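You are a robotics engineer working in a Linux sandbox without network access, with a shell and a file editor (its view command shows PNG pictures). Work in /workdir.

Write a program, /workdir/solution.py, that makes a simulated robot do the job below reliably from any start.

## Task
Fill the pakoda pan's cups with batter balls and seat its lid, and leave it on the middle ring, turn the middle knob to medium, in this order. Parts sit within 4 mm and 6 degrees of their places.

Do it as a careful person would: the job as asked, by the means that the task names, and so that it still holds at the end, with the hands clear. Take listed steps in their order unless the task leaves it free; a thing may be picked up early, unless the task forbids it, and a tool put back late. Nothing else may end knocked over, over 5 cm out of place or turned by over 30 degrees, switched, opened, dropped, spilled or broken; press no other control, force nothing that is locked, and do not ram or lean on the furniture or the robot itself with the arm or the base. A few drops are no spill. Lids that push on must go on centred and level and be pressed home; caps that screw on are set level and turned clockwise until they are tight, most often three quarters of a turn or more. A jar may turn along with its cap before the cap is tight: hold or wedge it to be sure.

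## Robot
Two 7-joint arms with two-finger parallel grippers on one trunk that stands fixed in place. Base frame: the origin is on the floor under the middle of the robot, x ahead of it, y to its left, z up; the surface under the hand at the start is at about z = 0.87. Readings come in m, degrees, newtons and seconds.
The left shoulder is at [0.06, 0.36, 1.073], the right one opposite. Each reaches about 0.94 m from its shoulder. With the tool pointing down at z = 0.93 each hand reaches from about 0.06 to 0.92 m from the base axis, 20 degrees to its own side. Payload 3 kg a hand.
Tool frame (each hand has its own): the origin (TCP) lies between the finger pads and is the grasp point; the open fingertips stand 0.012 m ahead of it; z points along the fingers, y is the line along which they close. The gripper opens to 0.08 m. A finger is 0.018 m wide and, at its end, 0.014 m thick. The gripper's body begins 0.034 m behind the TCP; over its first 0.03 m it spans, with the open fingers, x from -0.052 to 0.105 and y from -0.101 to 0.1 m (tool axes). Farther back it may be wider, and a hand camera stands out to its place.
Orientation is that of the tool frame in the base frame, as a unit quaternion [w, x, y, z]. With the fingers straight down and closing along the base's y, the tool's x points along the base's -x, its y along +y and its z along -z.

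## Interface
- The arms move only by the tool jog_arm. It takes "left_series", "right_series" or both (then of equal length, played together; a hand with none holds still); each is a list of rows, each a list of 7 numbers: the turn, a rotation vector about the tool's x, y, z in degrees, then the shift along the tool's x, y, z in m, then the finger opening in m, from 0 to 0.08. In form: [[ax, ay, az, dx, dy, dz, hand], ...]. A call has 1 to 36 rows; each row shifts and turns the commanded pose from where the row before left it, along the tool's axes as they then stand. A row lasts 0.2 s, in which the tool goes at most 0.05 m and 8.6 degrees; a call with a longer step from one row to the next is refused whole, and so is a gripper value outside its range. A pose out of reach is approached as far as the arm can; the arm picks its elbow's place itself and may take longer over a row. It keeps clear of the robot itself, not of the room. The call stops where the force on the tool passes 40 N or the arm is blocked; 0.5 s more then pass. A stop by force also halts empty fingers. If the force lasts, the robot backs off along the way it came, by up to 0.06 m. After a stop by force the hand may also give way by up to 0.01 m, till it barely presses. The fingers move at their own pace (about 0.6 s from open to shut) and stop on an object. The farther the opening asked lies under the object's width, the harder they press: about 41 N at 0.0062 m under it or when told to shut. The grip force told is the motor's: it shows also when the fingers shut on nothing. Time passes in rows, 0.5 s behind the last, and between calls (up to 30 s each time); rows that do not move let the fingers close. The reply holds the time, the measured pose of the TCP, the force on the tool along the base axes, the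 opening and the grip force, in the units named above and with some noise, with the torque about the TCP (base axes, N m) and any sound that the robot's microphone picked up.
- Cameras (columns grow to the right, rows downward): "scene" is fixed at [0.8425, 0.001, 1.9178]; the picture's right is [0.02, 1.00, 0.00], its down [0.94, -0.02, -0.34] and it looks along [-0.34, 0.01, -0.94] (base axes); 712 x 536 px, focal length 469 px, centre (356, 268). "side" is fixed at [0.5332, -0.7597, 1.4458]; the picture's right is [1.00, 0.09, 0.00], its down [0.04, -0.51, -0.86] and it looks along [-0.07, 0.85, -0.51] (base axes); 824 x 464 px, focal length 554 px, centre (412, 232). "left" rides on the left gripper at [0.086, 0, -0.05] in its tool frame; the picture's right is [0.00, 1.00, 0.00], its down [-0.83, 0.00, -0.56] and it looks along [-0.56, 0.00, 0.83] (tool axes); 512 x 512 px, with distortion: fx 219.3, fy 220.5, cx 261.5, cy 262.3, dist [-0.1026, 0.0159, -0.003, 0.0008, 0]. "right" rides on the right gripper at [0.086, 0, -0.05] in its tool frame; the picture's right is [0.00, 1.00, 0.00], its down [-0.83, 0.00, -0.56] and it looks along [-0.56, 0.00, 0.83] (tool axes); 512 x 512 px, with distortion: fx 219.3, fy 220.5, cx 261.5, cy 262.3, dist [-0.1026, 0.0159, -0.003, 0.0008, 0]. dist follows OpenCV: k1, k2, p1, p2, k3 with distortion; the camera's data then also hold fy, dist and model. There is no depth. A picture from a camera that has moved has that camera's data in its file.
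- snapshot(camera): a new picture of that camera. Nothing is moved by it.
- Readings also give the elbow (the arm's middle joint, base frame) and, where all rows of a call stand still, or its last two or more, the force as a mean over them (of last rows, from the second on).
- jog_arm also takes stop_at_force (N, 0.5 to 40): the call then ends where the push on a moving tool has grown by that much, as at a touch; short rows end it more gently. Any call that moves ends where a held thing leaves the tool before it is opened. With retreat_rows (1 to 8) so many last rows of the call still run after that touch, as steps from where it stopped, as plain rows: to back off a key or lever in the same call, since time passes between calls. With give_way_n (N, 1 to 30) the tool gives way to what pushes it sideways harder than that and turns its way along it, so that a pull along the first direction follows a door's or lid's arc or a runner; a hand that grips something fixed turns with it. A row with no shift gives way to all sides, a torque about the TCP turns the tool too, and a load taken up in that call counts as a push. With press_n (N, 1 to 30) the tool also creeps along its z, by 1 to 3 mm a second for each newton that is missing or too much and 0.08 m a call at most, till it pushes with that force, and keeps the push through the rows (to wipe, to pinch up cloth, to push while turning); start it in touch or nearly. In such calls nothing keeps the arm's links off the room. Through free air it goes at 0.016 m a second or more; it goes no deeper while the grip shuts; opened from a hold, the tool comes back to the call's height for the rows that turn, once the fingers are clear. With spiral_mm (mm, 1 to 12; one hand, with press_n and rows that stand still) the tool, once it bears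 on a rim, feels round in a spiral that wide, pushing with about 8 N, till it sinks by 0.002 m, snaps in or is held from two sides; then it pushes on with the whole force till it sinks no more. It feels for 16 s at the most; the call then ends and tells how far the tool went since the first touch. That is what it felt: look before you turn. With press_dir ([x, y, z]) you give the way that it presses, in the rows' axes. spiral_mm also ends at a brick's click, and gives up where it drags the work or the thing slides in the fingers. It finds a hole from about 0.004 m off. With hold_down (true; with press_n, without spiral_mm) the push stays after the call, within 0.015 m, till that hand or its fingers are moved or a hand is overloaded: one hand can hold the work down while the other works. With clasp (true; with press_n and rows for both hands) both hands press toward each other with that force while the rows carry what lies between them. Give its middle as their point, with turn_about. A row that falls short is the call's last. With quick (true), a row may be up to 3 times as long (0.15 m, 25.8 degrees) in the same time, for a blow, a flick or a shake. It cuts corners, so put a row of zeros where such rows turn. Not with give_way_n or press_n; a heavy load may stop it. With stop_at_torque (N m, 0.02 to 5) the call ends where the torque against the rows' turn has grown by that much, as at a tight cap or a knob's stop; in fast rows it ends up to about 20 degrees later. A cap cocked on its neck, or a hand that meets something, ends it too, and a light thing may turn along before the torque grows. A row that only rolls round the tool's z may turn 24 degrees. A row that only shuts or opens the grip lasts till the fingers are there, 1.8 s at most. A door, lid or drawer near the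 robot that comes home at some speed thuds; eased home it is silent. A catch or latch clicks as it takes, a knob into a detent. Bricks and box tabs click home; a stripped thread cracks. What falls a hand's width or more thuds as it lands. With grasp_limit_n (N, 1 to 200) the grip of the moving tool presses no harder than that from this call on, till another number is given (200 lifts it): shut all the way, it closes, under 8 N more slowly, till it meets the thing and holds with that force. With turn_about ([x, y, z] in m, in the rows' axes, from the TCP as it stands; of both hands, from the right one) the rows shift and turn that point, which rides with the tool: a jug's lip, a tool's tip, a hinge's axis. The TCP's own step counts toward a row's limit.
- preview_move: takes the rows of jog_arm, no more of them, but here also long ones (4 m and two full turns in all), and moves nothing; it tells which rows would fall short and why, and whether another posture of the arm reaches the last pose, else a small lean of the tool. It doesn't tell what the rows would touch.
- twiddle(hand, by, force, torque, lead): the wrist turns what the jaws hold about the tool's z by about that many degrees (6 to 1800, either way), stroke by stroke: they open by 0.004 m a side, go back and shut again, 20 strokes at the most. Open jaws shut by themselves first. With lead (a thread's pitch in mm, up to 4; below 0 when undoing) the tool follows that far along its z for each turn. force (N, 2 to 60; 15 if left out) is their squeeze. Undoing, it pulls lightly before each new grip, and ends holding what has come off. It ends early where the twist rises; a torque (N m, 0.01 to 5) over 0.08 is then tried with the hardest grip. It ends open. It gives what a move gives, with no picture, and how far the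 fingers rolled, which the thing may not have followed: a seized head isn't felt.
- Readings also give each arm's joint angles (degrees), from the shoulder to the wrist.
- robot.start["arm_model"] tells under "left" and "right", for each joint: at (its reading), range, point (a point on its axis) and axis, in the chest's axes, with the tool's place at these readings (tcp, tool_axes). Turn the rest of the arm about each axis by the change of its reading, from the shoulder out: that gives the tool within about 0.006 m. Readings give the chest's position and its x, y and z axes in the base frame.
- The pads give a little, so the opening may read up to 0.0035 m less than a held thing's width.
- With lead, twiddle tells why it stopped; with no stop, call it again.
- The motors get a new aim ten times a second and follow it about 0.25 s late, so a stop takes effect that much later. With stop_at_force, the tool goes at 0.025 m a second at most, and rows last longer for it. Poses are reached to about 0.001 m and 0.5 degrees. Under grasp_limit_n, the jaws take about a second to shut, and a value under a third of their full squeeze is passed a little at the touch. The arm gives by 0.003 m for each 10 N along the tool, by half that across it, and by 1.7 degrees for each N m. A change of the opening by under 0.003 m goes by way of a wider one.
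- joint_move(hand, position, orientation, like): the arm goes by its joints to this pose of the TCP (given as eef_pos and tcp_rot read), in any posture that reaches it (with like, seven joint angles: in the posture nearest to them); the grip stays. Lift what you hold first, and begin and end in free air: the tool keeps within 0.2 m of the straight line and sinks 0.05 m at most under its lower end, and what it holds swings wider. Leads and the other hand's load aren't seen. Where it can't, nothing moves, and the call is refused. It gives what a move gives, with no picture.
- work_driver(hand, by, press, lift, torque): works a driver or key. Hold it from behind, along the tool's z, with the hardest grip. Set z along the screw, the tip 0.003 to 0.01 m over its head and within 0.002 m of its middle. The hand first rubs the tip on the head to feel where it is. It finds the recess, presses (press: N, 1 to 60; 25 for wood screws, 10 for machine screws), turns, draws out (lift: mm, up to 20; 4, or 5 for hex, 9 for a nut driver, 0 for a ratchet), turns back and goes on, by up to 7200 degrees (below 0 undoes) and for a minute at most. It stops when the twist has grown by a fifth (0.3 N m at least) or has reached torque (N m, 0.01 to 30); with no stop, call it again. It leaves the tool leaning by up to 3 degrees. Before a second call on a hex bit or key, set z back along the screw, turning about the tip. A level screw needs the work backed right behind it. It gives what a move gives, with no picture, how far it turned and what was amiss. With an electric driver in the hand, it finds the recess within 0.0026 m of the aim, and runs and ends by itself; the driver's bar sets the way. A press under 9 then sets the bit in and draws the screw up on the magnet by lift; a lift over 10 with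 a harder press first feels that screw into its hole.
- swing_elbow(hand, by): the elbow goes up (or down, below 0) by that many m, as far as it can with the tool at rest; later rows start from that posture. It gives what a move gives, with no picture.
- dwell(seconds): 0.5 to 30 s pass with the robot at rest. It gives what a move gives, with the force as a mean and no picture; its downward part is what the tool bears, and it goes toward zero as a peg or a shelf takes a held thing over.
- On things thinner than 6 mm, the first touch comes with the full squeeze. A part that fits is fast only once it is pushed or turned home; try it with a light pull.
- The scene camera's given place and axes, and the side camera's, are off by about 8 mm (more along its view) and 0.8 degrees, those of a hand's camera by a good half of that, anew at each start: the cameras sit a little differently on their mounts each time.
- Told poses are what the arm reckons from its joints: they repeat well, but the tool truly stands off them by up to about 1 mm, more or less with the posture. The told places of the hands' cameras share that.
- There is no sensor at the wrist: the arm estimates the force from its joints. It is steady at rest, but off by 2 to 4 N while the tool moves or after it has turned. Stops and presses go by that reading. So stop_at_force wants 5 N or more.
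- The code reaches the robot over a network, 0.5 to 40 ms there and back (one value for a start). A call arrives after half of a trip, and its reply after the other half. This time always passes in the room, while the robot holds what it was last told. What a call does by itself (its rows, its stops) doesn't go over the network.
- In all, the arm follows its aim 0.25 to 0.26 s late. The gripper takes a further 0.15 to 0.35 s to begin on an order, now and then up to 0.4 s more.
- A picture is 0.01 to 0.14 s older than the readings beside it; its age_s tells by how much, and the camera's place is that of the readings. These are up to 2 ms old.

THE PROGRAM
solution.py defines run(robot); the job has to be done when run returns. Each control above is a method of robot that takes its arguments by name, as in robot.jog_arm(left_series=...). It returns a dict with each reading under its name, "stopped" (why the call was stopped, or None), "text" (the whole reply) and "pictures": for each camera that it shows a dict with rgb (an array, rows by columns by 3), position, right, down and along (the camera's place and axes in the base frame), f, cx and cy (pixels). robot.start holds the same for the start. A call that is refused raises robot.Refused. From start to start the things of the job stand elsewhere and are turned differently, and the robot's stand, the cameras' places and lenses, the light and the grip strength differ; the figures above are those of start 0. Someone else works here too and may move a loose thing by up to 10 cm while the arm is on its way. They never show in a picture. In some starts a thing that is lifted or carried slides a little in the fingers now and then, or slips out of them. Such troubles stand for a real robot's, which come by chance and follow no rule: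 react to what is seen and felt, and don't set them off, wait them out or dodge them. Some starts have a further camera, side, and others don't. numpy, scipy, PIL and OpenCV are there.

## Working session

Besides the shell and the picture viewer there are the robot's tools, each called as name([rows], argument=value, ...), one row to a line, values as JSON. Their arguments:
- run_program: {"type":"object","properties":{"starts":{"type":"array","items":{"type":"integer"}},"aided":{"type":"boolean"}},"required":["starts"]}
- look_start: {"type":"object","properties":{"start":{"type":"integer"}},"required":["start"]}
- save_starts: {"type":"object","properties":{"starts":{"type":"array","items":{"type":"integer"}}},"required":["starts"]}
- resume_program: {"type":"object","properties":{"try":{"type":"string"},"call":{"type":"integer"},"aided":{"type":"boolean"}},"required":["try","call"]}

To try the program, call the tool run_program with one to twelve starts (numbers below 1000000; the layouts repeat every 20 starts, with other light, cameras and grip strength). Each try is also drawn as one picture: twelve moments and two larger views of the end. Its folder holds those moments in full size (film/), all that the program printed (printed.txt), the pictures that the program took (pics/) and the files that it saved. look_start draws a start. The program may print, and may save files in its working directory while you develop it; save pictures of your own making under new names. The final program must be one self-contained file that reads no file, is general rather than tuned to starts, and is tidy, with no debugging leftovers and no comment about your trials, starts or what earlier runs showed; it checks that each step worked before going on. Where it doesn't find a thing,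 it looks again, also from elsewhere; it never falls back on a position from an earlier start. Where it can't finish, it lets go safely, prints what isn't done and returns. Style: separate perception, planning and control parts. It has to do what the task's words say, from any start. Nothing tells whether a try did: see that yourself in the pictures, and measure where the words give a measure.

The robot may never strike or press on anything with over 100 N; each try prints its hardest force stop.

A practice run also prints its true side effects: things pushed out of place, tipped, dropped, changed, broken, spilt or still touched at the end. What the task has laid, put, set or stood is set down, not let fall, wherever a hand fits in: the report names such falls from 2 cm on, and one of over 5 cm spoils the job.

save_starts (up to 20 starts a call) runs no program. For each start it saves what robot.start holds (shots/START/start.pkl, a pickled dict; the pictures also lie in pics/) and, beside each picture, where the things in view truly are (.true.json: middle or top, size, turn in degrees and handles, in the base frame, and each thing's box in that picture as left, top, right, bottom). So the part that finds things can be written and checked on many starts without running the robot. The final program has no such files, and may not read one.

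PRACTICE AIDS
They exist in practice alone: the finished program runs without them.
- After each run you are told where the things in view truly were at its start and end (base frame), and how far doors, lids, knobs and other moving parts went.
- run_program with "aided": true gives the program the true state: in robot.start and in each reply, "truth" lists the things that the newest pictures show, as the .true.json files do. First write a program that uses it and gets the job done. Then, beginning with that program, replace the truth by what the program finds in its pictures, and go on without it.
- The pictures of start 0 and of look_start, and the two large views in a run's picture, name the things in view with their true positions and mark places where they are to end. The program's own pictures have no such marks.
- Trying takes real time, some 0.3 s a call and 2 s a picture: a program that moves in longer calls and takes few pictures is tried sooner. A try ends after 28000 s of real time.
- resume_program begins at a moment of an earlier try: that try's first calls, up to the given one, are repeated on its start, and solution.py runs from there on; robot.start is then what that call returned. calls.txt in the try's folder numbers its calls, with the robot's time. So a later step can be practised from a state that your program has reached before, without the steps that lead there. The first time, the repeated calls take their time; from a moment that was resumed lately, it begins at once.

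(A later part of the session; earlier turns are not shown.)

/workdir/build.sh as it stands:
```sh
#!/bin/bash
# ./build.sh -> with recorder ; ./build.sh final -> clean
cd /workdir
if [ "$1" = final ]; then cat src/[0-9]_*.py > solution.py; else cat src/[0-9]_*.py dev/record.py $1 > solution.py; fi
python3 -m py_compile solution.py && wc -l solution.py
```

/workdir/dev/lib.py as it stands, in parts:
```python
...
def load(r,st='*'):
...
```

```bash
cd /workdir && cat src/0_geometry.py src/1_shapes.py src/2_perception.py
```

```text
"""Fill the pakoda pan, seat its lid, set it on the middle ring, turn the middle knob to medium.

The parts of this file, in order: geometry, the known shapes of the things, perception (what the
hand cameras show), planning (where the hands go), control (how they get there) and the job.
Lengths are in m, angles in degrees, places in the base frame.
"""
from collections import namedtuple
from itertools import product

import cv2
import numpy as np
from scipy import fft, ndimage
from scipy.optimize import differential_evolution, least_squares
from scipy.spatial.transform import Rotation

# ======================================================================================= geometry

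UP = np.array([0.0, 0.0, 1.0])
FINGERS_DOWN = np.diag([-1.0, 1.0, -1.0])


def turn(axis, angle):
    return Rotation.from_euler(axis, angle, degrees=True).as_matrix()


def heading(angle):
    return turn("z", angle)[:, 0]


def bearing(vector):
    return np.degrees(np.arctan2(vector[1], vector[0]))


def wrap(angle, period=360.0, about=0.0):
    return (angle - about + period / 2) % period - period / 2 + about


def apart(a, b):
    """Distance as seen from above."""
    return np.linalg.norm((np.asarray(a) - b)[..., :2], axis=-1)


def at_height(point, z):
    return np.array([point[0], point[1], z])


class Place(namedtuple("Place", "foot yaw tilt", defaults=[(0.0, 0.0)])):
    """Where a thing stands: the middle of its underside, its turn, and its tilt about x and y."""

    @property
    def axes(self):
        return Rotation.from_rotvec([*self.tilt, 0.0], degrees=True).as_matrix() @ turn("z", self.yaw)

    def to_base(self, points):
        return np.asarray(points) @ self.axes.T + self.foot

    def raised(self, height):
        return self._replace(foot=self.foot + height * UP)

    def to_own(self, points):
        return (np.asarray(points) - self.foot) @ self.axes


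class Pose(namedtuple("Pose", "point axes")):
    """A hand's grasp point and its tool axes."""

    @staticmethod
    def down(point, yaw=0.0, lean=0.0):
        """Fingers down, the camera facing along yaw; lean tips the fingers away from the camera."""
        return Pose(np.asarray(point, float), turn("z", yaw) @ turn("y", -lean) @ FINGERS_DOWN)

    def to_base(self, points):
        return np.asarray(points) @ self.axes.T + self.point

    def shifted(self, shift):
        return Pose(self.point + shift, self.axes)

    def at_height(self, z):
        return Pose(at_height(self.point, z), self.axes)


# ========================================================================================= shapes
# An outline is an array of edge points [x, y, z, normal x, normal y] about a thing's foot.
# The lid's normals point to the brighter side: onto its steel band, and off its dark knob.


def circle(radius, height, centre=(0.0, 0.0)):
    count = int(np.clip(2 * np.pi * radius / 0.005, 24, 100))
    angles = np.linspace(0, 2 * np.pi, count, endpoint=False)
    normals = np.c_[np.cos(angles), np.sin(angles)]
    return np.c_[radius * normals + centre[:2], np.full(count, height), normals]


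def rectangle(half, height, centre=(0.0, 0.0), corner=0.004, spacing=0.003):
    sides = []
    for axis, sign in product((0, 1), (-1, 1)):
        normal, along = sign * np.eye(2)[axis], np.eye(2)[1 - axis]
        end = half[1 - axis] - corner
        sides += [[*(centre + half[axis] * normal + step * along), height, *normal]
                  for step in np.linspace(-end, end, int(2 * end / spacing) + 2)]
    return np.array(sides)


COUNTER_Z = 0.87
TRAY_HALF = np.array([0.1125, 0.365])
TRAY_FLOOR, TRAY_RIM = 0.004, 0.012
TRAY = rectangle(TRAY_HALF, TRAY_RIM, corner=0.02, spacing=0.008)

BALL_RADIUS, BALL_WAIST_HEIGHT, BALL_WIDTH = 0.017, 0.012, 0.031

PAN_RADIUS, PAN_HEIGHT, PAN_PLATE = 0.0937, 0.028, 0.021
PAN_COLOUR = np.array([0.85, 1.0, 1.22])
HANDLE_WIDTH, HANDLE_END, HANDLE_HEIGHT = 0.052, 0.128, 0.020
CUPS = np.array([np.zeros(3)] + [0.056 * heading(30 + 60 * k) for k in range(6)])
CUP_RADIUS, CUP_PLAY, SEAT_HEIGHT = 0.0242, 0.011, 0.018
OIL_RADIUS, OIL_HEIGHT = 0.0145, 0.0067
HANDLES = np.vstack([rectangle((HANDLE_WIDTH / 2, 0.016), 0.025, (0.0, side * (HANDLE_END - 0.016)))
                     for side in (-1, 1)])
HANDLES = HANDLES[HANDLES[:, 1] * HANDLES[:, 4] >= 0]
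PAN_BODY = np.vstack([circle(PAN_RADIUS, PAN_HEIGHT), HANDLES])
PAN = np.vstack([PAN_BODY] + [circle(CUP_RADIUS, PAN_PLATE, cup) for cup in CUPS])
EMPTY_PAN = np.vstack([PAN] + [circle(OIL_RADIUS, OIL_HEIGHT, cup) for cup in CUPS])

LID_RADIUS, LID_KNOB_RADIUS, LID_HEIGHT = 0.0886, 0.016, 0.060
LID_BAND = np.vstack([circle(LID_RADIUS, 0.010) * [1, 1, 1, -1, -1], circle(0.083, 0.0105)])
LID_KNOB = circle(LID_KNOB_RADIUS, LID_HEIGHT - 0.003)
LID = np.vstack([LID_BAND] + 3 * [LID_KNOB])
COVERED_PAN = np.vstack([PAN, HANDLES, LID_BAND + [0, 0, PAN_PLATE, 0, 0]])

PANEL_HEIGHT, RING_HEIGHT = 0.021, 0.046
KNOB_PITCH, KNOB_RADIUS, KNOB_HEIGHT = 0.078, 0.0165, 0.026
KNOB = circle(KNOB_RADIUS, 0.012)
KNOB_ROW = np.vstack([KNOB + [0, k * KNOB_PITCH, 0, 0, 0] for k in range(-2, 3)])
BURNER = np.vstack([circle(0.0603, -0.009), circle(0.0287, -0.009)])
SUPPORT_FRAME = rectangle((0.2105, 0.1155), -0.021, corner=0.01, spacing=0.008)
SUPPORT_WIRE = np.array([[x, 0.0, -0.002, 0.0, 1.0] for x in np.linspace(-0.2, -0.115, 32)])
SUPPORT_FRONT = np.vstack([SUPPORT_FRAME[SUPPORT_FRAME[:, 0] < -0.11], SUPPORT_WIRE])

FRYING_PAN_RADIUS, FRYING_PAN_HEIGHT = 0.1025, 0.045
FRYING_PAN = circle(FRYING_PAN_RADIUS, FRYING_PAN_HEIGHT)
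FRYING_HANDLE = rectangle((0.055, 0.011), 0.057, (0.2125, 0.0))
FRYING_HANDLE_AXIS = np.array([[0.1025, 0.0, 0.042], [0.26, 0.0, 0.056]])
FRYING_HANDLE_RADIUS = 0.013


# ===================================================================================== perception


def edge_field(image):
    """Each pixel's edge as a complex number: twice the angle of its normal, strength 0 to 1."""
    slope = (cv2.Sobel(image, cv2.CV_32F, 1, 0) + 1j * cv2.Sobel(image, cv2.CV_32F, 0, 1)) / 8
    return (slope ** 2).mean(axis=2) / ((np.abs(slope) ** 2).mean(axis=2) + 4.0)


Camera = namedtuple("Camera", "mount gains", defaults=[np.zeros(6), np.ones(3)])
Camera.__doc__ = "A hand camera's error on its mount (a shift and a turn) and the gains that undo its colour cast."


class View:
    """A hand camera's picture, and where it was taken from."""

    def __init__(self, picture, hand_pose, opening, camera):
        self.rgb = cv2.GaussianBlur(np.asarray(picture["rgb"], np.float32), (0, 0), 0.7)
        self.balanced = np.minimum(self.rgb * camera.gains, 255 * camera.gains.min())
        self.edges = edge_field(self.rgb)
        self.focal = np.array([picture["f"], picture.get("fy", picture["f"])])
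        self.centre = np.array([picture["cx"], picture["cy"]])
        self.distortion = np.array(picture.get("dist", np.zeros(5)), float)
        axes = np.array([picture["right"], picture["down"], picture["along"]]).T
        self.told = Pose(np.array(picture["position"]), Rotation.from_matrix(axes).as_matrix())
        self.remount(camera.mount)
        self.clear = self._clear_of_gripper(hand_pose, opening)

    def remount(self, mount):
        self.eye = self.told.to_base(mount[:3])
        self.axes = self.told.axes @ Rotation.from_rotvec(mount[3:]).as_matrix()

    def _clear_of_gripper(self, hand_pose, opening):
        def pixels(points):
            return np.round(self.project(hand_pose.to_base(points))).astype(np.int32)

        rows, columns = self.rgb.shape[:2]
        mask = np.zeros((rows, columns), np.uint8)
        mask[3:-3, 3:-3] = 1
        finger = [(-0.002, 0.015), (0.017, 0.015), (0.0, -0.034), (0.032, -0.034)]
        for side in (-1, 1):
            corners = [[x, side * (opening / 2 + y), z] for x in (-0.013, 0.013) for y, z in finger]
            cv2.fillConvexPoly(mask, cv2.convexHull(pixels(corners)), 0)
        body = pixels([[0.029, y, -0.034] for y in np.linspace(-0.07, 0.07, 15)])
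        cv2.fillPoly(mask, [np.vstack([body, [[2 * columns, rows], [-columns, rows]]]).astype(np.int32)], 0)
        return mask > 0

    def project(self, points):
        seen = (np.asarray(points) - self.eye) @ self.axes
        depth = np.maximum(seen[..., 2], 1e-3)
        x, y = seen[..., 0] / depth, seen[..., 1] / depth
        k1, k2, p1, p2, k3 = self.distortion
        r2 = np.minimum(x * x + y * y, 4.0)
        gain = 1 + r2 * (k1 + r2 * (k2 + r2 * k3))
        bent = np.stack([x * gain + 2 * p1 * x * y + p2 * (r2 + 2 * x * x),
                         y * gain + p1 * (r2 + 2 * y * y) + 2 * p2 * x * y], axis=-1)
        return (bent * self.focal + self.centre).clip(-1e4, 1e4)

    def rays(self, pixels):
        """Unit directions from the eye."""
        lens = np.array([[self.focal[0], 0, self.centre[0]], [0, self.focal[1], self.centre[1]], [0, 0, 1]])
        flat = cv2.undistortPointsIter(np.asarray(pixels, float).reshape(-1, 1, 2), lens, self.distortion,
                                       None, None, (cv2.TERM_CRITERIA_COUNT, 30, 0)).reshape(-1, 2)
        rays = np.c_[flat, np.ones(len(flat))] @ self.axes.T
        return rays / np.linalg.norm(rays, axis=1, keepdims=True)

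    def at_level(self, points, z):
        """The points on the same lines of sight at another height."""
        sights = points - self.eye
        return self.eye + sights * (z - self.eye[2]) / sights[..., 2:]

    def nearest(self, image, pixels):
        column, row = np.moveaxis(np.round(pixels).astype(int), -1, 0)
        return image[row.clip(0, image.shape[0] - 1), column.clip(0, image.shape[1] - 1)]

    def shows(self, pixels):
        return self.nearest(self.clear, pixels)

    def colours(self, pixels):
        """The colours at a two-dimensional array of pixels."""
        return cv2.remap(self.rgb, pixels.astype(np.float32), None, cv2.INTER_CUBIC)

    def trace(self, outline, place):
        """An outline's pixels, and its normals there."""
        tangents = np.c_[-outline[:, 4], outline[:, 3], np.zeros(len(outline))]
        pixels = self.project(place.to_base(outline[:, :3]))
        along = self.project(place.to_base(outline[:, :3] + 1e-4 * tangents)) - pixels
        along /= np.linalg.norm(along, axis=1, keepdims=True) + 1e-12
        return pixels, np.c_[along[:, 1], -along[:, 0]]


def agreement(views, outline, place):
    """How well the pictures' edges follow an outline: near 0 by chance, 1 at best."""
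    total = shown = 0
    for view in views:
        pixels, normals = view.trace(outline, place)
        seen = view.shows(pixels)
        total += (view.nearest(view.edges, pixels) * (normals @ [1, -1j]) ** 2).real[seen].sum()
        shown += seen.sum()
    return total / max(shown, 0.6 * len(outline))


def scan(views, outline, around, reach, yaws=(0.0,), cell=0.002, possible=lambda feet: True):
    """The possible place within reach (in x and y) of a point where an outline suits the pictures best."""
    inner = np.ceil(np.broadcast_to(reach, 2) / cell).astype(int)
    margin = int(np.linalg.norm(outline[:, :2], axis=1).max() / cell) + 3
    xs, ys = [np.arange(size) - size // 2 for size in map(fft.next_fast_len, 2 * (inner + margin))]
    grid = np.dstack([*np.meshgrid(xs, ys), np.zeros((len(ys), len(xs)))])
    levels = []
    for height in np.unique(outline[:, 2]):
        field = np.zeros(grid.shape[:2], np.complex64)
        for view in views:
            pixels = view.project(around + cell * grid + height * UP)
            seen = cv2.erode(view.shows(pixels).astype(np.uint8), np.ones((3, 3)))
            field += edge_field(view.colours(pixels)) * seen
        levels.append((outline[outline[:, 2] == height], fft.fft2(field)))
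    allowed = (np.abs(grid[..., :2]) <= inner).all(axis=2) & possible(around + cell * grid)
    best_score, best = -np.inf, None
    for yaw in yaws:
        spin, spectrum = np.exp(1j * np.radians(yaw)), 0
        for points, field in levels:
            spots = (points[:, :2] @ [1, 1j]) * spin / cell
            stencil = np.zeros_like(field)
            np.add.at(stencil, (np.round(spots.imag).astype(int), np.round(spots.real).astype(int)),
                      ((points[:, 3:] @ [1, 1j]) * spin) ** 2)
            spectrum = spectrum + field * fft.fft2(stencil).conj()
        scores = np.where(allowed, cv2.GaussianBlur(fft.ifft2(spectrum).real, (0, 0), 0.6), -np.inf)
        index = np.unravel_index(scores.argmax(), scores.shape)
        if scores[index] > best_score:
            best_score, best = scores[index], Place(around + cell * grid[index], yaw)
    return best


def match_edges(view, outline, place, reach):
    """Outline points that have an edge within reach pixels, with that edge's pixel and normal."""
    pixels, normals = view.trace(outline, place)
    steps = np.arange(-reach - 1, reach + 1.1, 0.5)
    lines = pixels[:, None] + normals[:, None] * steps[:, None]
    sideways = (normals @ [[0, 1], [-1, 0]])[:, None]
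    profile = sum(view.colours(lines + offset * sideways) for offset in (-1.5, 0, 1.5)) / 3
    slope = np.linalg.norm(profile[:, 2:] - profile[:, :-2], axis=2)
    before, here, after, steps = slope[:, :-2], slope[:, 1:-1], slope[:, 2:], steps[2:-2]
    peaks = (here >= before) & (here > after) & (here > 2.5)
    merit = peaks * np.sqrt(here) * np.exp(-(steps / reach) ** 2)
    best = np.arange(len(pixels)), merit.argmax(axis=1)
    found = (merit[best] > 0) & view.shows(lines[:, 0]) & view.shows(lines[:, -1])
    offset = steps[best[1]] + 0.25 * (before - after)[best] / np.minimum((before - 2 * here + after)[best], -1e-6)
    return outline[found, :3], (pixels + normals * offset[:, None])[found], normals[found]


def edge_errors(views, matches, place):
    return np.concatenate([((view.project(place.to_base(points)) - pixels) * normals).sum(axis=1)
                           for view, (points, pixels, normals) in zip(views, matches)])


def nudged(place, change, free):
    """A place changed by mm and degrees in its free coordinates: x, y, z, the turn t, the tilts a, b."""
    step = np.zeros(6)
    step[["xyztab".index(name) for name in free]] = change
    return Place(place.foot + step[:3] / 1000, place.yaw + step[3], place.tilt + step[4:])


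def refine(views, outline, place, free="xy", reaches=(4, 3, 2, 2)):
    """Fit a roughly known place to the pictures' edges."""
    for reach in reaches:
        matches = [match_edges(view, outline, place, reach) for view in views]
        if sum(len(match[0]) for match in matches) < 10:
            break
        fit = least_squares(lambda change: edge_errors(views, matches, nudged(place, change, free)),
                            np.zeros(len(free)), loss="cauchy", f_scale=reach / 5)
        place = nudged(place, fit.x, free)
    return place


def refine_by_contrast(views, outline, place, shift, tilt):
    """The place, within shift mm and tilt degrees, where the pictures brighten most along the normals."""
    points, across = outline[::2, :3], 0.002 * np.pad(outline[::2, 3:], ((0, 0), (0, 1)))
    probes = np.vstack([points + across, points - across]) @ place.axes.T

    def darkening(changes):
        tilts = Rotation.from_rotvec(np.pad(changes[3:].T, ((0, 0), (0, 1))), degrees=True)
        spots = place.foot + changes[:3].T[:, None] / 1000 + probes @ tilts.inv().as_matrix()
        lights = [np.split(view.colours(view.project(spots)).mean(axis=2), 2, axis=1) for view in views]
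        return sum(np.tanh(2 * (behind - ahead) / (behind + ahead + 20)).mean(axis=1) for ahead, behind in lights)

    fit = differential_evolution(darkening, 3 * [(-shift, shift)] + 2 * [(-tilt, tilt)], popsize=40, maxiter=80,
                                 tol=0.002, seed=0, polish=False, vectorized=True, updating="deferred")
    return nudged(place, fit.x, "xyzab")


def calibrate(views, outline, places):
    """A camera's mount error and a thing's true place, from where each of its views shows the thing."""
    units = np.r_[[1e-3] * 3, [np.radians(0.1)] * 3]
    mount, place = np.zeros(6), places[0]

    def errors(values):
        for view in views:
            view.remount(values[:6] * units)
        return np.r_[edge_errors(views, matches, nudged(place, values[6:], "xyzt")), 0.05 * values[:6]]

    for scale in (5.0, 0.6, 0.4, 0.4):
        matches = [match_edges(view, outline, seen, 2) for view, seen in zip(views, places)]
        values = least_squares(errors, np.r_[mount, np.zeros(4)], loss="cauchy", f_scale=scale).x
        errors(values)
        mount, place = values[:6], nudged(place, values[6:], "xyzt")
        places = [place] * len(views)
    return mount * units, place
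```

```bash
cd /workdir && cat src/3_finders.py; echo ------; cat dev/x22.py; echo -----; cat dev/record.py; echo ----; cat dev/ed.py; echo ---; cat dev/t38.py; echo ---; cat dev/t40.py
```

```text
def find(views, outline, around, reach, yaws=(0.0,), cell=0.002, free=None, least=0.5):
    """Where the views show an outline, or None if they don't."""
    free = free or ("xyt" if len(yaws) > 1 else "xy")
    place = refine(views, outline, scan(views, outline, around, reach, yaws, cell), free)
    return place if agreement(views, outline, place) >= least else None


def best_fit(view, outline, places):
    return max(places, key=lambda place: agreement([view], outline, place), default=None)


def yaws_near(yaw, spread, step=2.0):
    return yaw + np.arange(-spread, spread + step / 2, step)


def find_at_any_height(view, outline, around, reach, yaws):
    """As find, for a thing that may stand on something else, or a camera whose mount error is unknown."""
    rough = scan([view], outline, around, reach, yaws, cell=0.003)
    tries = [find([view], outline, rough.foot + lift * UP, 0.02, yaws_near(rough.yaw, 4), free="xyzt")
             for lift in np.linspace(-0.021, 0.021, 7)]
    return best_fit(view, outline, filter(None, tries))


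def find_frying_pan(view, around, reach):
    bowl = find([view], FRYING_PAN, around, reach)
    return bowl and best_fit(view, FRYING_HANDLE, [Place(bowl.foot, yaw) for yaw in np.arange(-180, 180, 0.5)])


def find_lid(view, around, reach):
    """Roughly where the lid lies, be it on the tray, on the pan or partly on each.

    The filled pan has much the same outline, but batter where the lid has its knob.
    """
    batter = ndimage.uniform_filter(is_batter(view.balanced).astype(float), 15) > 0.2

    def knob_fits(feet):
        return ~view.nearest(batter, view.project(feet + LID_HEIGHT * UP))

    tries = [refine([view], LID, scan([view], LID, around + lift * UP, reach, possible=knob_fits), "xyz")
             for lift in (0, 0.01, 0.02, 0.03)]
    return best_fit(view, LID, [lid for lid in tries if knob_fits(lid.foot) and agreement([view], LID, lid) > 0.35])


def lid_is_seated(views, pan):
    seat = pan.foot + PAN_PLATE * UP
    band = find(views, LID_BAND, seat, 0.006, cell=0.001, least=0.75)
    return band is not None and apart(band.foot, seat) < 0.0032


def beyond_tray(points, tray):
    """How far points lie outside the tray's rim; negative inside it."""
    return (np.abs(tray.to_own(points)[..., :2]) - TRAY_HALF).max(axis=-1)


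def plate_colour(view, pan):
    """The colour of the pan's plate between the cups."""
    spots = [radius * heading(angle) + PAN_PLATE * UP
             for angle in range(0, 360, 60) for radius in np.linspace(0.066, 0.080, 8)]
    return np.median(view.nearest(view.rgb, view.project(pan.to_base(spots))), axis=0)


def colour_gains(views, pan):
    plate = np.median([plate_colour(view, pan) for view in views], axis=0)
    return PAN_COLOUR * plate[1] / plate


def is_batter(rgb):
    return rgb[..., :2].min(axis=-1) - rgb[..., 2] > 0.11 * (rgb[..., :2].mean(axis=-1) + 40)


def ball_rays(view, z):
    """The lines of sight to round yellow blobs that would have a ball's size at about this height."""
    size = view.focal[0] * BALL_RADIUS / (view.eye[2] - z)
    brush = cv2.getStructuringElement(cv2.MORPH_ELLIPSE, (2 * int(0.2 * size) + 1,) * 2)
    blobs = ndimage.binary_fill_holes(ndimage.binary_closing(is_batter(view.balanced) & view.clear, brush))
    depth = ndimage.distance_transform_edt(blobs)
    border = np.argwhere(depth == 1)[:, ::-1]
    rays = []
    while depth.max() > 0.4 * size:
        _, radius, _, middle = cv2.minMaxLoc(depth)
        cv2.circle(depth, middle, int(1.5 * radius) + 1, 0, cv2.FILLED)
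        rim = view.rays(border[apart(border, middle) < 1.5 * radius + 1])
        axis = np.linalg.lstsq(rim, np.ones(len(rim)), rcond=None)[0]
        ray = axis / np.linalg.norm(axis)
        radii = np.linalg.norm(np.cross(rim, ray), axis=1) * (z - view.eye[2]) / ray[2]
        if len(rim) > 3.5 * radius and 0.7 < radii.mean() / BALL_RADIUS < 1.35:
            rays.append(ray)
    return np.reshape(rays, (-1, 3))


def find_balls(view, z):
    """The balls in view, taken to lie at this height."""
    return view.at_level(view.eye + ball_rays(view, z), z)


def resting_height(ball, tray):
    """The height of a ball's middle on the tray or on the counter beside it."""
    return tray.foot[2] + BALL_WAIST_HEIGHT + TRAY_FLOOR * (beyond_tray(ball, tray) < 0)


def triangulate_ball(first, rough, second, tray):
    """The middle of the ball that the first view showed at a rough place, if the second one agrees."""
    sight = (rough - first.eye) / np.linalg.norm(rough - first.eye)
    resting = resting_height(rough, tray)
    for ray in ball_rays(second, rough[2]):
        lengths = np.linalg.lstsq(np.c_[sight, -ray], second.eye - first.eye, rcond=None)[0]
        one, other = first.eye + lengths[0] * sight, second.eye + lengths[1] * ray
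        if np.linalg.norm(one - other) < 0.007 and -0.011 < other[2] - resting < 0.037:
            z = other[2] if other[2] > resting + 0.008 else resting
            return (first.at_level(one, z) + second.at_level(other, z)) / 2
    return None


def shows_batter(view, pan, point):
    """Whether a ball lies at a point in the pan. The oil there is yellow too, but dark, and its glints are white."""
    disc = np.vstack([circle(radius, 0.006)[:, :3] for radius in (0.004, 0.008, 0.011, 0.014)])
    colours = view.nearest(view.balanced, view.project(point + disc))
    return (is_batter(colours) & (colours[:, 1] > 1.8 * plate_colour(view, pan)[1])).mean() > 0.55


def off_cups(points, pan):
    """How far points lie from the nearest cup's middle."""
    return apart(points[..., None, :], pan.to_base(CUPS)).min(axis=-1)


def balls_in_pan(view, pan):
    """The balls that a view from above shows in the pan, overlapping or not; the farthest from a cup comes first."""
    steps = np.arange(-100, 101) / 1000
    grid = np.dstack([*np.meshgrid(steps, steps), np.full((len(steps),) * 2, SEAT_HEIGHT)])
    spots = pan.to_base(grid)
    colours = view.nearest(view.balanced, view.project(spots))
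    light = colours[..., 1] / plate_colour(view, pan)[1]
    batter = ndimage.binary_fill_holes(is_batter(colours) & (light > 1) & (apart(grid, 0) < PAN_RADIUS))
    maybe_oil = (light < 1.6) & (off_cups(view.at_level(spots, pan.foot[2] + OIL_HEIGHT), pan) < OIL_RADIUS + 0.001)
    worth = np.select([~batter, maybe_oil, off_cups(spots, pan) < CUP_RADIUS], [-0.5, 0.0, 1.0], 2.0)
    disc = apart(grid, 0)[80:-80, 80:-80] < 0.99 * BALL_RADIUS
    balls = []
    while (cover := cv2.filter2D(worth, -1, disc / disc.sum())).max() > 0.3:
        spot = spots[np.unravel_index(cover.argmax(), cover.shape)]
        worth[(worth > 0) & (apart(spots, spot) < BALL_RADIUS + 0.003)] = 0
        if shows_batter(view, pan, spot):
            height = SEAT_HEIGHT if off_cups(spot, pan) < CUP_PLAY else PAN_PLATE + BALL_WAIST_HEIGHT
            balls.append(view.at_level(spot, pan.foot[2] + height))
    return sorted(balls, key=lambda ball: -off_cups(ball, pan))


def empty_cups(balls, pan):
    return [cup for cup, middle in enumerate(pan.to_base(CUPS)) if all(apart(ball, middle) > CUP_PLAY for ball in balls)]


def support_shift(before, after, ring):
    """How far the ring's loose wire support has moved between two views from the same side."""
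    across = np.pad(SUPPORT_FRONT[:, 3:], ((0, 0), (0, 1)))
    strips = ring + SUPPORT_FRONT[:, None, :3] + across[:, None] * np.linspace(-0.008, 0.008, 9)[:, None]

    def pattern(view, shift):
        pixels = view.project(strips + shift)
        light = view.colours(pixels).mean(axis=2) * view.shows(pixels).all(axis=1, keepdims=True)
        light -= light.mean(axis=1, keepdims=True)
        return light / (np.linalg.norm(light, axis=1, keepdims=True) + 10)

    known = pattern(before, 0)
    shifts = np.array(list(product(range(-40, 41), range(-15, 16), [0]))) / 1000
    return max(shifts, key=lambda shift: (known * pattern(after, shift)).sum())


def find_middle_knob(view, around, reach):
    """The middle of the row of knobs, if each of the five is plainly there."""
    row = find([view], KNOB_ROW, around, reach, yaws_near(0, 10, 1))
    return row if row and all(agreement([view], knob, row) > 0.45 for knob in np.split(KNOB_ROW, 5)) else None


def read_pointer(view, knob):
    """The bearing of the white mark on a knob, or None if there is none to see."""
    steps = np.arange(-0.0145, 0.0146, 0.0005)
    spots = np.dstack([*np.meshgrid(steps, steps), np.full((len(steps),) * 2, KNOB_HEIGHT)])
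    light = view.colours(view.project(knob.foot + spots)).mean(axis=2)
    inside = apart(spots, 0) <= steps[-1]
    dark, bright = np.percentile(light[inside], (50, 98))
    white = inside & (light > (dark + bright) / 2)
    count, labels, sizes, _ = cv2.connectedComponentsWithStats(white.astype(np.uint8))
    if count < 2 or bright < dark + 40:
        return None
    mark = spots[labels == 1 + sizes[1:, cv2.CC_STAT_AREA].argmax()]
    middle = mark.mean(axis=0)
    length = np.linalg.svd(mark - middle, full_matrices=False)[2][0]
    pointer = wrap(bearing(length), 180, about=bearing(middle))
    return pointer if abs(pointer - bearing(middle)) < 20 else None


------

def _run(robot):
    c=Cook(robot); a=c.arms; c.scene.park('left'); J=lambda: '%4d %3d %4d |'%tuple(a.readings['right_joint angles'][:3])
    home=robot.start['right_joint angles']
    for p,ring in (((.414,-.003),(.844,-.046)),((.408,-.12),(.844,-.046)),((.356,.014),(.794,.004)),((.343,.08),(.794,.054)),((.35,-.04),(.794,-.046)),((.45,.056),(.894,.054))):
        ring=np.r_[ring,.916]; pan=Place(np.r_[p,.874],0.); fp=Place(ring+[-.108,.2445,0],-113.5)
        k=plan_carry(ring,fp); route=plan_route(k,pan,fp); h=k.holds[1]
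        if route is None: print(p,'no route'); continue
        for like in (home,[75,-22,-45,150,0,30,-60],[-20,-20,60,150,0,30,-60]):
            P=handle_grasp(h,pan).at_height(1.06); q=Rotation.from_matrix(P.axes).as_quat()
            a.travel('right',Pose.down([.5,-.25,1.15],60))
            a.readings=robot.joint_move(hand='right',position=P.point.tolist(),orientation=[q[3],*q[:3]],like=list(like)); s=J()
            a.move({'right':[P.at_height(.93)]}); s+=J()
            ok=a.move({'right':[handle_grasp(h,route[1])]},step=.012); s+=J()
            ok&=a.move({'right':[handle_grasp(h,r) for r in route[2:4]]},step=.012); s+=J()
            print(p,s,ok)
            if a.wound_up('right'): c.scene.park('right'); s=J(); a.unwind('right'); print('unwound',s,J())
-----


# ---- development wrapper (not part of the final program)
import pickle, sys, traceback
np.set_printoptions(precision=4, suppress=True, linewidth=170)
_run = run
_LOG = open("log.txt", "w")
def L(*a): print(*a, file=_LOG, flush=True)
def _who():
    f = sys._getframe(2); n = []
    while f:
        if f.f_code.co_name not in ("<listcomp>", "<lambda>", "run", "look", "search", "move", "w", "<module>"): n.append(f.f_code.co_name)
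        if f.f_code.co_name == "run": break
        f = f.f_back
    return "/".join(n[::-1])
class Rec:
    def __init__(s, r): s.r = r; s.start = r.start; s.Refused = r.Refused; s.last = r.start; s.shots = []; s.truth = r.start.get("truth", []); s.n = 0
    def jog_arm(s, **k):
        o = s.last = s.r.jog_arm(**k); s.n += 1
        for h in ("left", "right"):
            if h + "_series" in k:
                L(s.n, "%.1f" % o["t"], _who(), h, len(k[h + "_series"]), o[h + "_eef_pos"], "F", o[h + "_force"], "w", o[h + "_width"], o[h + "_grasp_force"])
        if "_pan" in _who() and "travel" not in _who(): L("      ", [(t["name"][-4:], t.get("centre") or t.get("top"), t["yaw"], t.get("tilt")) for t in o.get("truth", []) if t["name"] in ("middle ring", "pakoda pan", "glass lid")])
        ex = {a: b for a, b in o.items() if not a.startswith(("left_", "right_", "left j", "right j", "chest", "text", "truth", "pic")) and a != "t" and b is not None}
        if ex: L("  !!", s.n, _who(), ex)
        return o
    def _other(s, name, **k):
        h = k["hand"]; b = s.last[h + "_joint angles"]; o = s.last = getattr(s.r, name)(**k); s.n += 1
        L(s.n, "%.1f" % o["t"], _who(), h, b, ">", o[h + "_joint angles"], o[h + "_eef_pos"], o["stopped"]); return o
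    def swing_elbow(s, **k): return s._other("swing_elbow", **k)
    def joint_move(s, **k): return s._other("joint_move", **k)
    def snapshot(s, camera):
        o = s.r.snapshot(camera=camera); s.n += 1; s.truth = o.get("truth", [])
        d = dict(o); d.update(cam=camera, tag=_who(), n=s.n, mount=_cook[0].scene.cameras[camera].mount, gains=_cook[0].scene.cameras[camera].gains, last={k: v for k, v in s.last.items() if k not in ("pictures", "truth")})
        d["pictures"] = {camera: dict(o["pictures"][camera])}
        d["pictures"][camera]["rgb"] = cv2.imencode(".png", d["pictures"][camera]["rgb"])[1]
        L(s.n, "PIC", len(s.shots), d["tag"]); s.shots.append(d)
        return {"pictures": o["pictures"]}
_cook = []
def _err(name, p, foot=True):
    c = [t for t in _rec.truth if t["name"] == name]
    if not c: return ""
    g = lambda t: np.array(t.get("pivot") or t.get("top") or (t["centre"][:2] + [t["foot_top_z"][0]] if foot else t["centre"]))
    t = min(c, key=lambda t: apart(g(t), p))
    return "err %s yaw %s tilt %s" % (((p - g(t)) * 1000).round(1), t.get("yaw", t.get("now")), t.get("tilt"))
def _wrap(name, show):
    f = globals()[name]
    def w(*a, **k):
        o = f(*a, **k); L("   ", name, show(o, *a)); return o
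    globals()[name] = w
_NAMES = dict(PAN="pakoda pan", EMPTY_PAN="pakoda pan", COVERED_PAN="pakoda pan", PAN_BODY="pakoda pan", LID="glass lid", LID_BAND="glass lid", KNOB="middle knob", KNOB_ROW="middle knob", BURNER="middle ring", TRAY="", FRYING_PAN="")
def _show_refine(o, views, outline, *a):
    n = [k for k in _NAMES if globals().get(k) is outline] or ["?"]
    return "%s %s %.1f %s %s" % (n[0], o.foot, o.yaw, [round(float(agreement([v], outline, o)), 2) for v in views], _err(_NAMES.get(n[0]), o.foot))
_wrap("refine", _show_refine); _wrap("refine_by_contrast", lambda o, *a: _show_refine(o, *a) + " est %s" % np.round(o.tilt, 1))
_wrap("calibrate", lambda o, views, *a: "%s %s %s %.1f %s %s" % ((o[0][:3] * 1000).round(1), np.degrees(o[0][3:]).round(2), o[1].foot, o[1].yaw, _err("pakoda pan", o[1].foot), [round(float(agreement([v], EMPTY_PAN, o[1])), 2) for v in views]))
_wrap("triangulate_ball", lambda o, *a: o if o is None else "%s %s" % (o, _err("batter ball", o, False)))
_wrap("read_pointer", lambda o, v, k: "%s %s" % (o and wrap(o - 90, about=90), _err("middle knob", k.foot)))
for _n in ("empty_cups", "plan_carry", "plan_slide", "find_frying_pan", "support_shift", "lid_is_seated"): _wrap(_n, lambda o, *a: o)
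_wrap("balls_in_pan", lambda o, v, pan: [round(1000 * float(off_cups(b, pan)), 1) for b in o]); _wrap("plan_route", lambda o, *a: o and [p.foot for p in o])
_init = Cook.__init__
def _init2(self, robot): _init(self, robot); _cook.append(self)
Cook.__init__ = _init2
def run(robot):
    global _rec
    _rec = Rec(robot)
    try: _run(_rec)
    except Exception: traceback.print_exc(file=sys.stdout)
    pickle.dump(_rec.shots, open("shots.pkl", "wb"))
    print("calls", _rec.n, "pictures", len(_rec.shots), "t", _rec.last["t"])
    print("".join([l[:130].rstrip() + "\n" for l in open("log.txt") if "!!" in l][:4]), end="")
----
import glob
def ed(n,*pairs):
    f=glob.glob('/workdir/src/%d_*.py'%n)[0]; s=open(f).read()
    for a,b in zip(pairs[::2],pairs[1::2]):
        if isinstance(a,tuple):
            i=s.index(a[0]); j=s.index(a[1],i) if a[1] else len(s); s=s[:i]+b+s[j:]
        else:
            assert s.count(a)==1,(s.count(a),a); s=s.replace(a,b)
    open(f,'w').write(s)
---
import pickle,re,os,sys,numpy as np
for d in sorted(os.listdir('/workdir/runs')):
    m=re.match(r'(\d+)_start(\d+)',d)
    if not m or int(m[1]) not in eval(sys.argv[1]): continue
    S=pickle.load(open('/workdir/runs/'+d+'/shots.pkl','rb'))
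    def J(s,h): return '%4d %3d %4d'%tuple(s['last'][h+'_joint angles'][:3])
    a=[s for s in S if s['tag']=='move_pan/find_pan'][-1]; b=[s for s in S if 'find_pan_on_hob' in s['tag']][0]
    print(d[:3],d[9:],'R',J(a,'right'),'>',J(b,'right'),'L',J(a,'left'),'>',J(b,'left'),'max before',[int(max(abs(s['last'][h+'_joint angles'][0]) for s in S if s['n']<=a['n'])) for h in ('right','left')],open('/workdir/runs/'+d+'/log.txt').read().count('out of reach'))
---
from lib import *
import re,os
for d in sorted(os.listdir('/workdir/runs')):
    m=re.match(r'(\d+)_start(\d+)',d)
    if not m or int(m[1]) not in eval(sys.argv[1]): continue
    S=pickle.load(open('/workdir/runs/'+d+'/shots.pkl','rb'))
    def offs(s):
        t=tr(s['truth'],'pakoda pan')[0]; tp=Place(np.array(t['centre'])-0.014*UP,t['yaw']+90)
        return ' '.join('%.1f%s'%(1000*off_cups(np.array(b['centre']),tp),'/%d'%b['tilt'] if b['tilt']>2 else '') for b in tr(s['truth'],'batter ball'))
    log=open('/workdir/runs/'+d+'/log.txt').read()
    print(d,offs([s for s in S if 'look_into' in s['tag']][-1]),'|',offs([s for s in S if tr(s['truth'],'pakoda pan')][-1]),'reseats',log.count('reseat_ball/travel'),'unwind',log.count('joint_move'))
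```

```bash
cd /workdir/dev && python3 t38.py "(16,17,18,19,20)"; ls ../runs | tail -5; cat ../runs/021*/printed.txt; cat mkx.sh; ls; df -h /workdir | tail -1
```

```text
020_start15
020_start7
020_start8
020_start9
021_start8
(0.414, -0.003)   90 -50  -59 | 102 -36  -82 |  63 -61  -73 | 160 -70 -112 | True
unwound   42 -49  -43 |   15 -36  -28 |
(0.414, -0.003)   65 -32  -35 |  82 -16  -53 |  47 -37  -56 | 163 -63 -126 | True
unwound   40 -47  -42 |   15 -36  -28 |
(0.414, -0.003)    4 -29   25 |   8 -10   26 |  -9 -22    5 |   6  52    7 | True
(0.408, -0.12)   85 -84  -62 |  81 -78  -85 |  68 -81  -76 | 158 -78  -98 | True
unwound   57 -62  -47 |   15 -37  -28 |
(0.408, -0.12)   50 -45  -37 |  59 -28  -53 |  47 -38  -56 | 163 -63 -126 | True
unwound   38 -46  -42 |   15 -36  -28 |
(0.408, -0.12)   -6 -38   18 |  -1 -20   20 | -13 -23    9 |   4  52   10 | True
(0.356, 0.014)   83 -47  -48 |  94 -30  -67 |  58 -54  -62 | 159 -62 -119 | True
unwound   37 -46  -40 |   15 -36  -27 |
(0.356, 0.014)   66 -38  -30 |  78 -21  -44 |  45 -42  -46 | 162 -59 -125 | True
unwound  106  43 -142 |   16 -37  -28 |
(0.356, 0.014)   10 -35   24 |  14 -16   27 |   0 -32   10 |   9  45    8 | True
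(0.343, 0.08)   85 -34  -40 | 102 -17  -59 |  58 -45  -51 | 163 -74 -105 | True
Traceback (most recent call last):
  File "solution.py", line 1475, in run
    try: _run(_rec)
         ~~~~^^^^^^
  File "solution.py", line 1496, in _run
    if a.wound_up('right'): c.scene.park('right'); s=J(); a.unwind('right'); print('unwound',s,J())
                                                          ~~~~~~~~^^^^^^^^^
  File "solution.py", line 838, in unwind
    self.readings = self.robot.joint_move(hand=hand, like=self.robot.start[f"{hand}_joint angles"],
                    ~~~~~~~~~~~~~~~~~~~~~^^^^^^^^^^^^^^^^^^^^^^^^^^^^^^^^^^^^^^^^^^^^^^^^^^^^^^^^^^
  File "solution.py", line 1439, in joint_move
    def joint_move(s, **k): return s._other("joint_move", **k)
                                   ~~~~~~~~^^^^^^^^^^^^^^^^^^^
  File "solution.py", line 1436, in _other
    h = k["hand"]; b = s.last[h + "_joint angles"]; o = s.last = getattr(s.r, name)(**k); s.n += 1
                                                                 ~~~~~~~~~~~~~~~~~~^^^^^
Refused: it found no way there; nothing moved
calls 74 pictures 0 t 252.3
  !! 74 _run/park/travel {'right hand out of reach, approached as far as the arm can': 'row 2 (row 2: joint 1 at its end (1 is at
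#!/bin/bash
cd /workdir; (echo; echo "PLAN=$1"; cat dev/x21.py) > dev/x21p.py; ./build.sh dev/x21p.py
a1.py
a2.py
a3.py
a4.py
a5.py
balls.pkl
base.py
cal19.pkl
cal6.pkl
cal7.pkl
cam.py
e1.py
e2.py
e3.py
e4.py
ed.py
lg.sh
lib.py
mkx.sh
picks.pkl
record.py
t1.py
t10.py
t11.py
t12.py
t13.py
t14.py
t15.py
t16.py
t17.py
t18.py
t19.py
t2.py
t20.py
t21.py
t22.py
t23.py
t24.py
t25.py
t26.py
t27.py
t28.py
t29.py
t3.py
t30.py
t31.py
t32.py
t33.py
t34.py
t35.py
t36.py
t37.py
t38.py
t39.py
t4.py
t40.py
t5.py
t6.py
t7.py
t8.py
t9.py
tops.pkl
x1.py
x2.py
x20.py
x21.py
x21p.py
x22.py
/dev/vda        252G  4.8G   77G   6% /Traceback (most recent call last):
  File "/workdir/dev/t38.py", line 7, in <module>
    a=[s for s in S if s['tag']=='move_pan/find_pan'][-1]; b=[s for s in S if 'find_pan_on_hob' in s['tag']][0]
      ~~~~~~~~~~~~~~~~~~~~~~~~~~~~~~~~~~~~~~~~~~~~~~~^^^^
IndexError: list index out of range
```

```bash
cd /workdir/dev && sed -i "s/^    a=\[s for s in S if s\['tag'\]=='move_pan\/find_pan'\]/    if not [s for s in S if 'find_pan_on_hob' in s['tag']] or not [s for s in S if s['tag']=='move_pan\/find_pan']: continue\n&/" t38.py && python3 t38.py "(12,13,14,15,16,17,18,19,20)"; python3 - <<'E'
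import pickle,glob
s=pickle.load(open(glob.glob('/workdir/shots/*/start.pkl')[0],'rb'))
import pprint; pprint.pprint(s['arm_model'],width=200,compact=True)
E
```

```text
013 0 R  -88 -42  118 >   18  38   22 L  -23 -29   -1 >  -19 -29   -4 max before [88, 24] 0
013 15 R   13  42   54 >    7  43   48 L  -16 -26  -10 >   -7 -28  -17 max before [88, 33] 0
013 17 R    6  47   62 >    2  48   58 L  -20 -28   -4 >  -14 -29   -9 max before [125, 23] 0
013 3 R   26  43   29 >   23  42   11 L  -21 -28   -3 >  -23 -29   -2 max before [27, 21] 0
013 4 R    5  38   49 >   11  40   27 L  -34 -31   10 >  -43 -33   17 max before [85, 34] 0
013 6 R  -16  21   60 >   13  34   16 L  -30 -31    7 >  -43 -33   17 max before [83, 30] 0
014 10 R    3  50   67 >   -6  53   71 L  -16 -29   -7 >  -13 -29   -9 max before [121, 25] 0
014 11 R  -10  50   80 >   -4  57   80 L  -39 -32   14 >  -31 -31    8 max before [118, 39] 0
014 17 R    6  47   62 >    2  48   57 L  -20 -28   -4 >  -15 -29   -8 max before [126, 24] 0
014 4 R   20  32   27 >   23  37    5 L  -28 -31    5 >  -35 -32   10 max before [27, 28] 0
014 5 R   56  18  -16 >   54  41  -48 L  -21 -31    0 >  -24 -32    2 max before [56, 23] 0
014 7 R   61  17  -24 >   58  46  -60 L  -20 -31    0 >  -24 -32    2 max before [61, 24] 0
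014 8 R   34  43   31 >   27  38   16 L  -17 -22  -14 >   -6 -23  -24 max before [41, 26] 0
014 9 R   42  11    2 >   49  39  -38 L  -18 -31   -2 >  -11 -31   -7 max before [47, 32] 0
015 1 R    8  42   48 >    2  41   40 L  -27 -31    4 >  -33 -31    9 max before [48, 27] 0
015 12 R    8  36   44 >   14  38   21 L  -27 -31    4 >  -33 -31    9 max before [39, 27] 0
015 13 R    3  49   64 >   -4  51   67 L  -15 -30   -7 >  -10 -30  -11 max before [123, 25] 0
015 14 R   49  12  -12 >   51  42  -50 L  -30 -31    7 >  -40 -32   14 max before [49, 30] 0
015 16 R    9  55   70 >    3  56   71 L  -15 -25  -13 >   -3 -27  -22 max before [118, 29] 0
015 18 R    7  42   56 >    0  42   50 L  -17 -29   -5 >  -14 -30   -7 max before [90, 25] 0
015 19 R   27  44   29 >   22  36   12 L  -24 -28   -1 >  -22 -29   -3 max before [27, 24] 0
015 2 R    2  49   66 >   -5  51   68 L  -15 -29   -7 >  -12 -31   -9 max before [122, 26] 0
015 20 R    7  37   53 >   11  42   37 L  -20 -29   -4 >  -15 -29   -7 max before [109, 25] 0
015 31 R  -10  50   80 >   -4  56   79 L  -36 -32   11 >  -27 -31    4 max before [120, 36] 0
017 1 R   56  34  -20 >   52  41  -41 L  -26 -31    3 >  -30 -31    6 max before [56, 26] 0
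017 12 R  -95 -46  117 >   10  40   29 L  -32 -33    8 >  -40 -32   14 max before [95, 32] 0
018 0 R    7  37   53 >    9  44   43 L  -23 -28   -1 >  -28 -29    2 max before [110, 24] 0
018 1 R    2  49   61 >   -6  50   62 L  -27 -31    4 >  -37 -32   12 max before [126, 27] 0
018 11 R   -8  43   74 >   -1  47   62 L  -35 -31   10 >  -37 -31   12 max before [120, 35] 0
018 12 R   14  34   36 >   21  37   10 L  -25 -31    3 >  -38 -32   13 max before [29, 25] 0
018 16 R    9  57   72 >    2  57   74 L  -14 -25  -13 >  -10 -26  -17 max before [116, 29] 0
018 19 R   29  43   24 >   28  35    2 L  -27 -28    0 >  -34 -28    6 max before [31, 27] 0
018 4 R   15  33   34 >   23  37    6 L  -24 -31    2 >  -35 -31   11 max before [27, 24] 0
018 5 R   58  18  -19 >   60  48  -63 L  -21 -31    0 >  -38 -32   13 max before [58, 23] 0
018 7 R   64  18  -27 >  163 -65  -92 L  -20 -31    0 >  -36 -31   12 max before [64, 24] 6
018 9 R  -20  32   75 >   -4  47   62 L  -17 -31   -3 >  -17 -31   -2 max before [126, 32] 0
{'left': {'at': [10.97, -5.89, 7.16, 110.78, 0.83, 75.06, 17.79],
          'axis': [[0.0, 0.0, -1.0], [0.1903, 0.9817, 0.0], [0.1008, -0.0195, -0.9947], [0.3106, 0.9505, 0.0128], [-0.9195, 0.297, 0.2577], [0.307, 0.9517, -0.0012], [0.0002, 0.0012, 1.0]],
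          'point': [[0.06, 0.36, 0.0], [0.06, 0.36, 0.0], [0.0281, 0.3662, 0.3143], [0.1061, 0.3406, 0.3227], [0.4791, 0.219, 0.3035], [0.4791, 0.219, 0.3035], [0.5628, 0.1918, 0.1965]],
          'range': [[-164.0, 164.0], [-99.0, 99.0], [-164.0, 164.0], [6.0, 174.0], [-164.0, 164.0], [-33.0, 179.0], [-209.0, 119.0]],
          'slides': [False, False, False, False, False, False, False],
          'tcp': [0.5628, 0.1917, 0.0965],
          'tool_axes': [[-1.0, 0.0016, 0.0002], [0.0016, 1.0, -0.0012], [-0.0002, -0.0012, -1.0]]},
 'right': {'at': [3.3, -2.88, -0.89, 93.99, -0.01, 88.95, 2.5],
           'axis': [[0.0, 0.0, 1.0], [-0.0575, 0.9983, 0.0], [-0.0501, -0.0029, 0.9987], [-0.042, 0.9991, 0.0008], [0.9989, 0.042, -0.0195], [-0.042, 0.9991, 0.0006], [-0.0013, 0.0005, -1.0]],
           'point': [[0.06, -0.36, 0.0], [0.06, -0.36, 0.0], [0.0442, -0.3609, 0.3156], [0.1265, -0.3575, 0.3197], [0.5117, -0.3413, 0.3947], [0.5117, -0.3413, 0.3947], [0.5995, -0.3376, 0.2876]],
           'range': [[-164.0, 164.0], [-99.0, 99.0], [-164.0, 164.0], [6.0, 174.0], [-164.0, 164.0], [-33.0, 179.0], [-209.0, 119.0]],
           'slides': [False, False, False, False, False, False, False],
           'tcp': [0.5993, -0.3375, 0.1876],
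           'tool_axes': [[-1.0, 0.0016, 0.0013], [0.0016, 1.0, 0.0005], [-0.0013, 0.0005, -1.0]]}}Traceback (most recent call last):
  File "/workdir/dev/t38.py", line 5, in <module>
    S=pickle.load(open('/workdir/runs/'+d+'/shots.pkl','rb'))
                  ~~~~^^^^^^^^^^^^^^^^^^^^^^^^^^^^^^^^^^^^^^
FileNotFoundError: [Errno 2] No such file or directory: '/workdir/runs/019_start9/shots.pkl'
```

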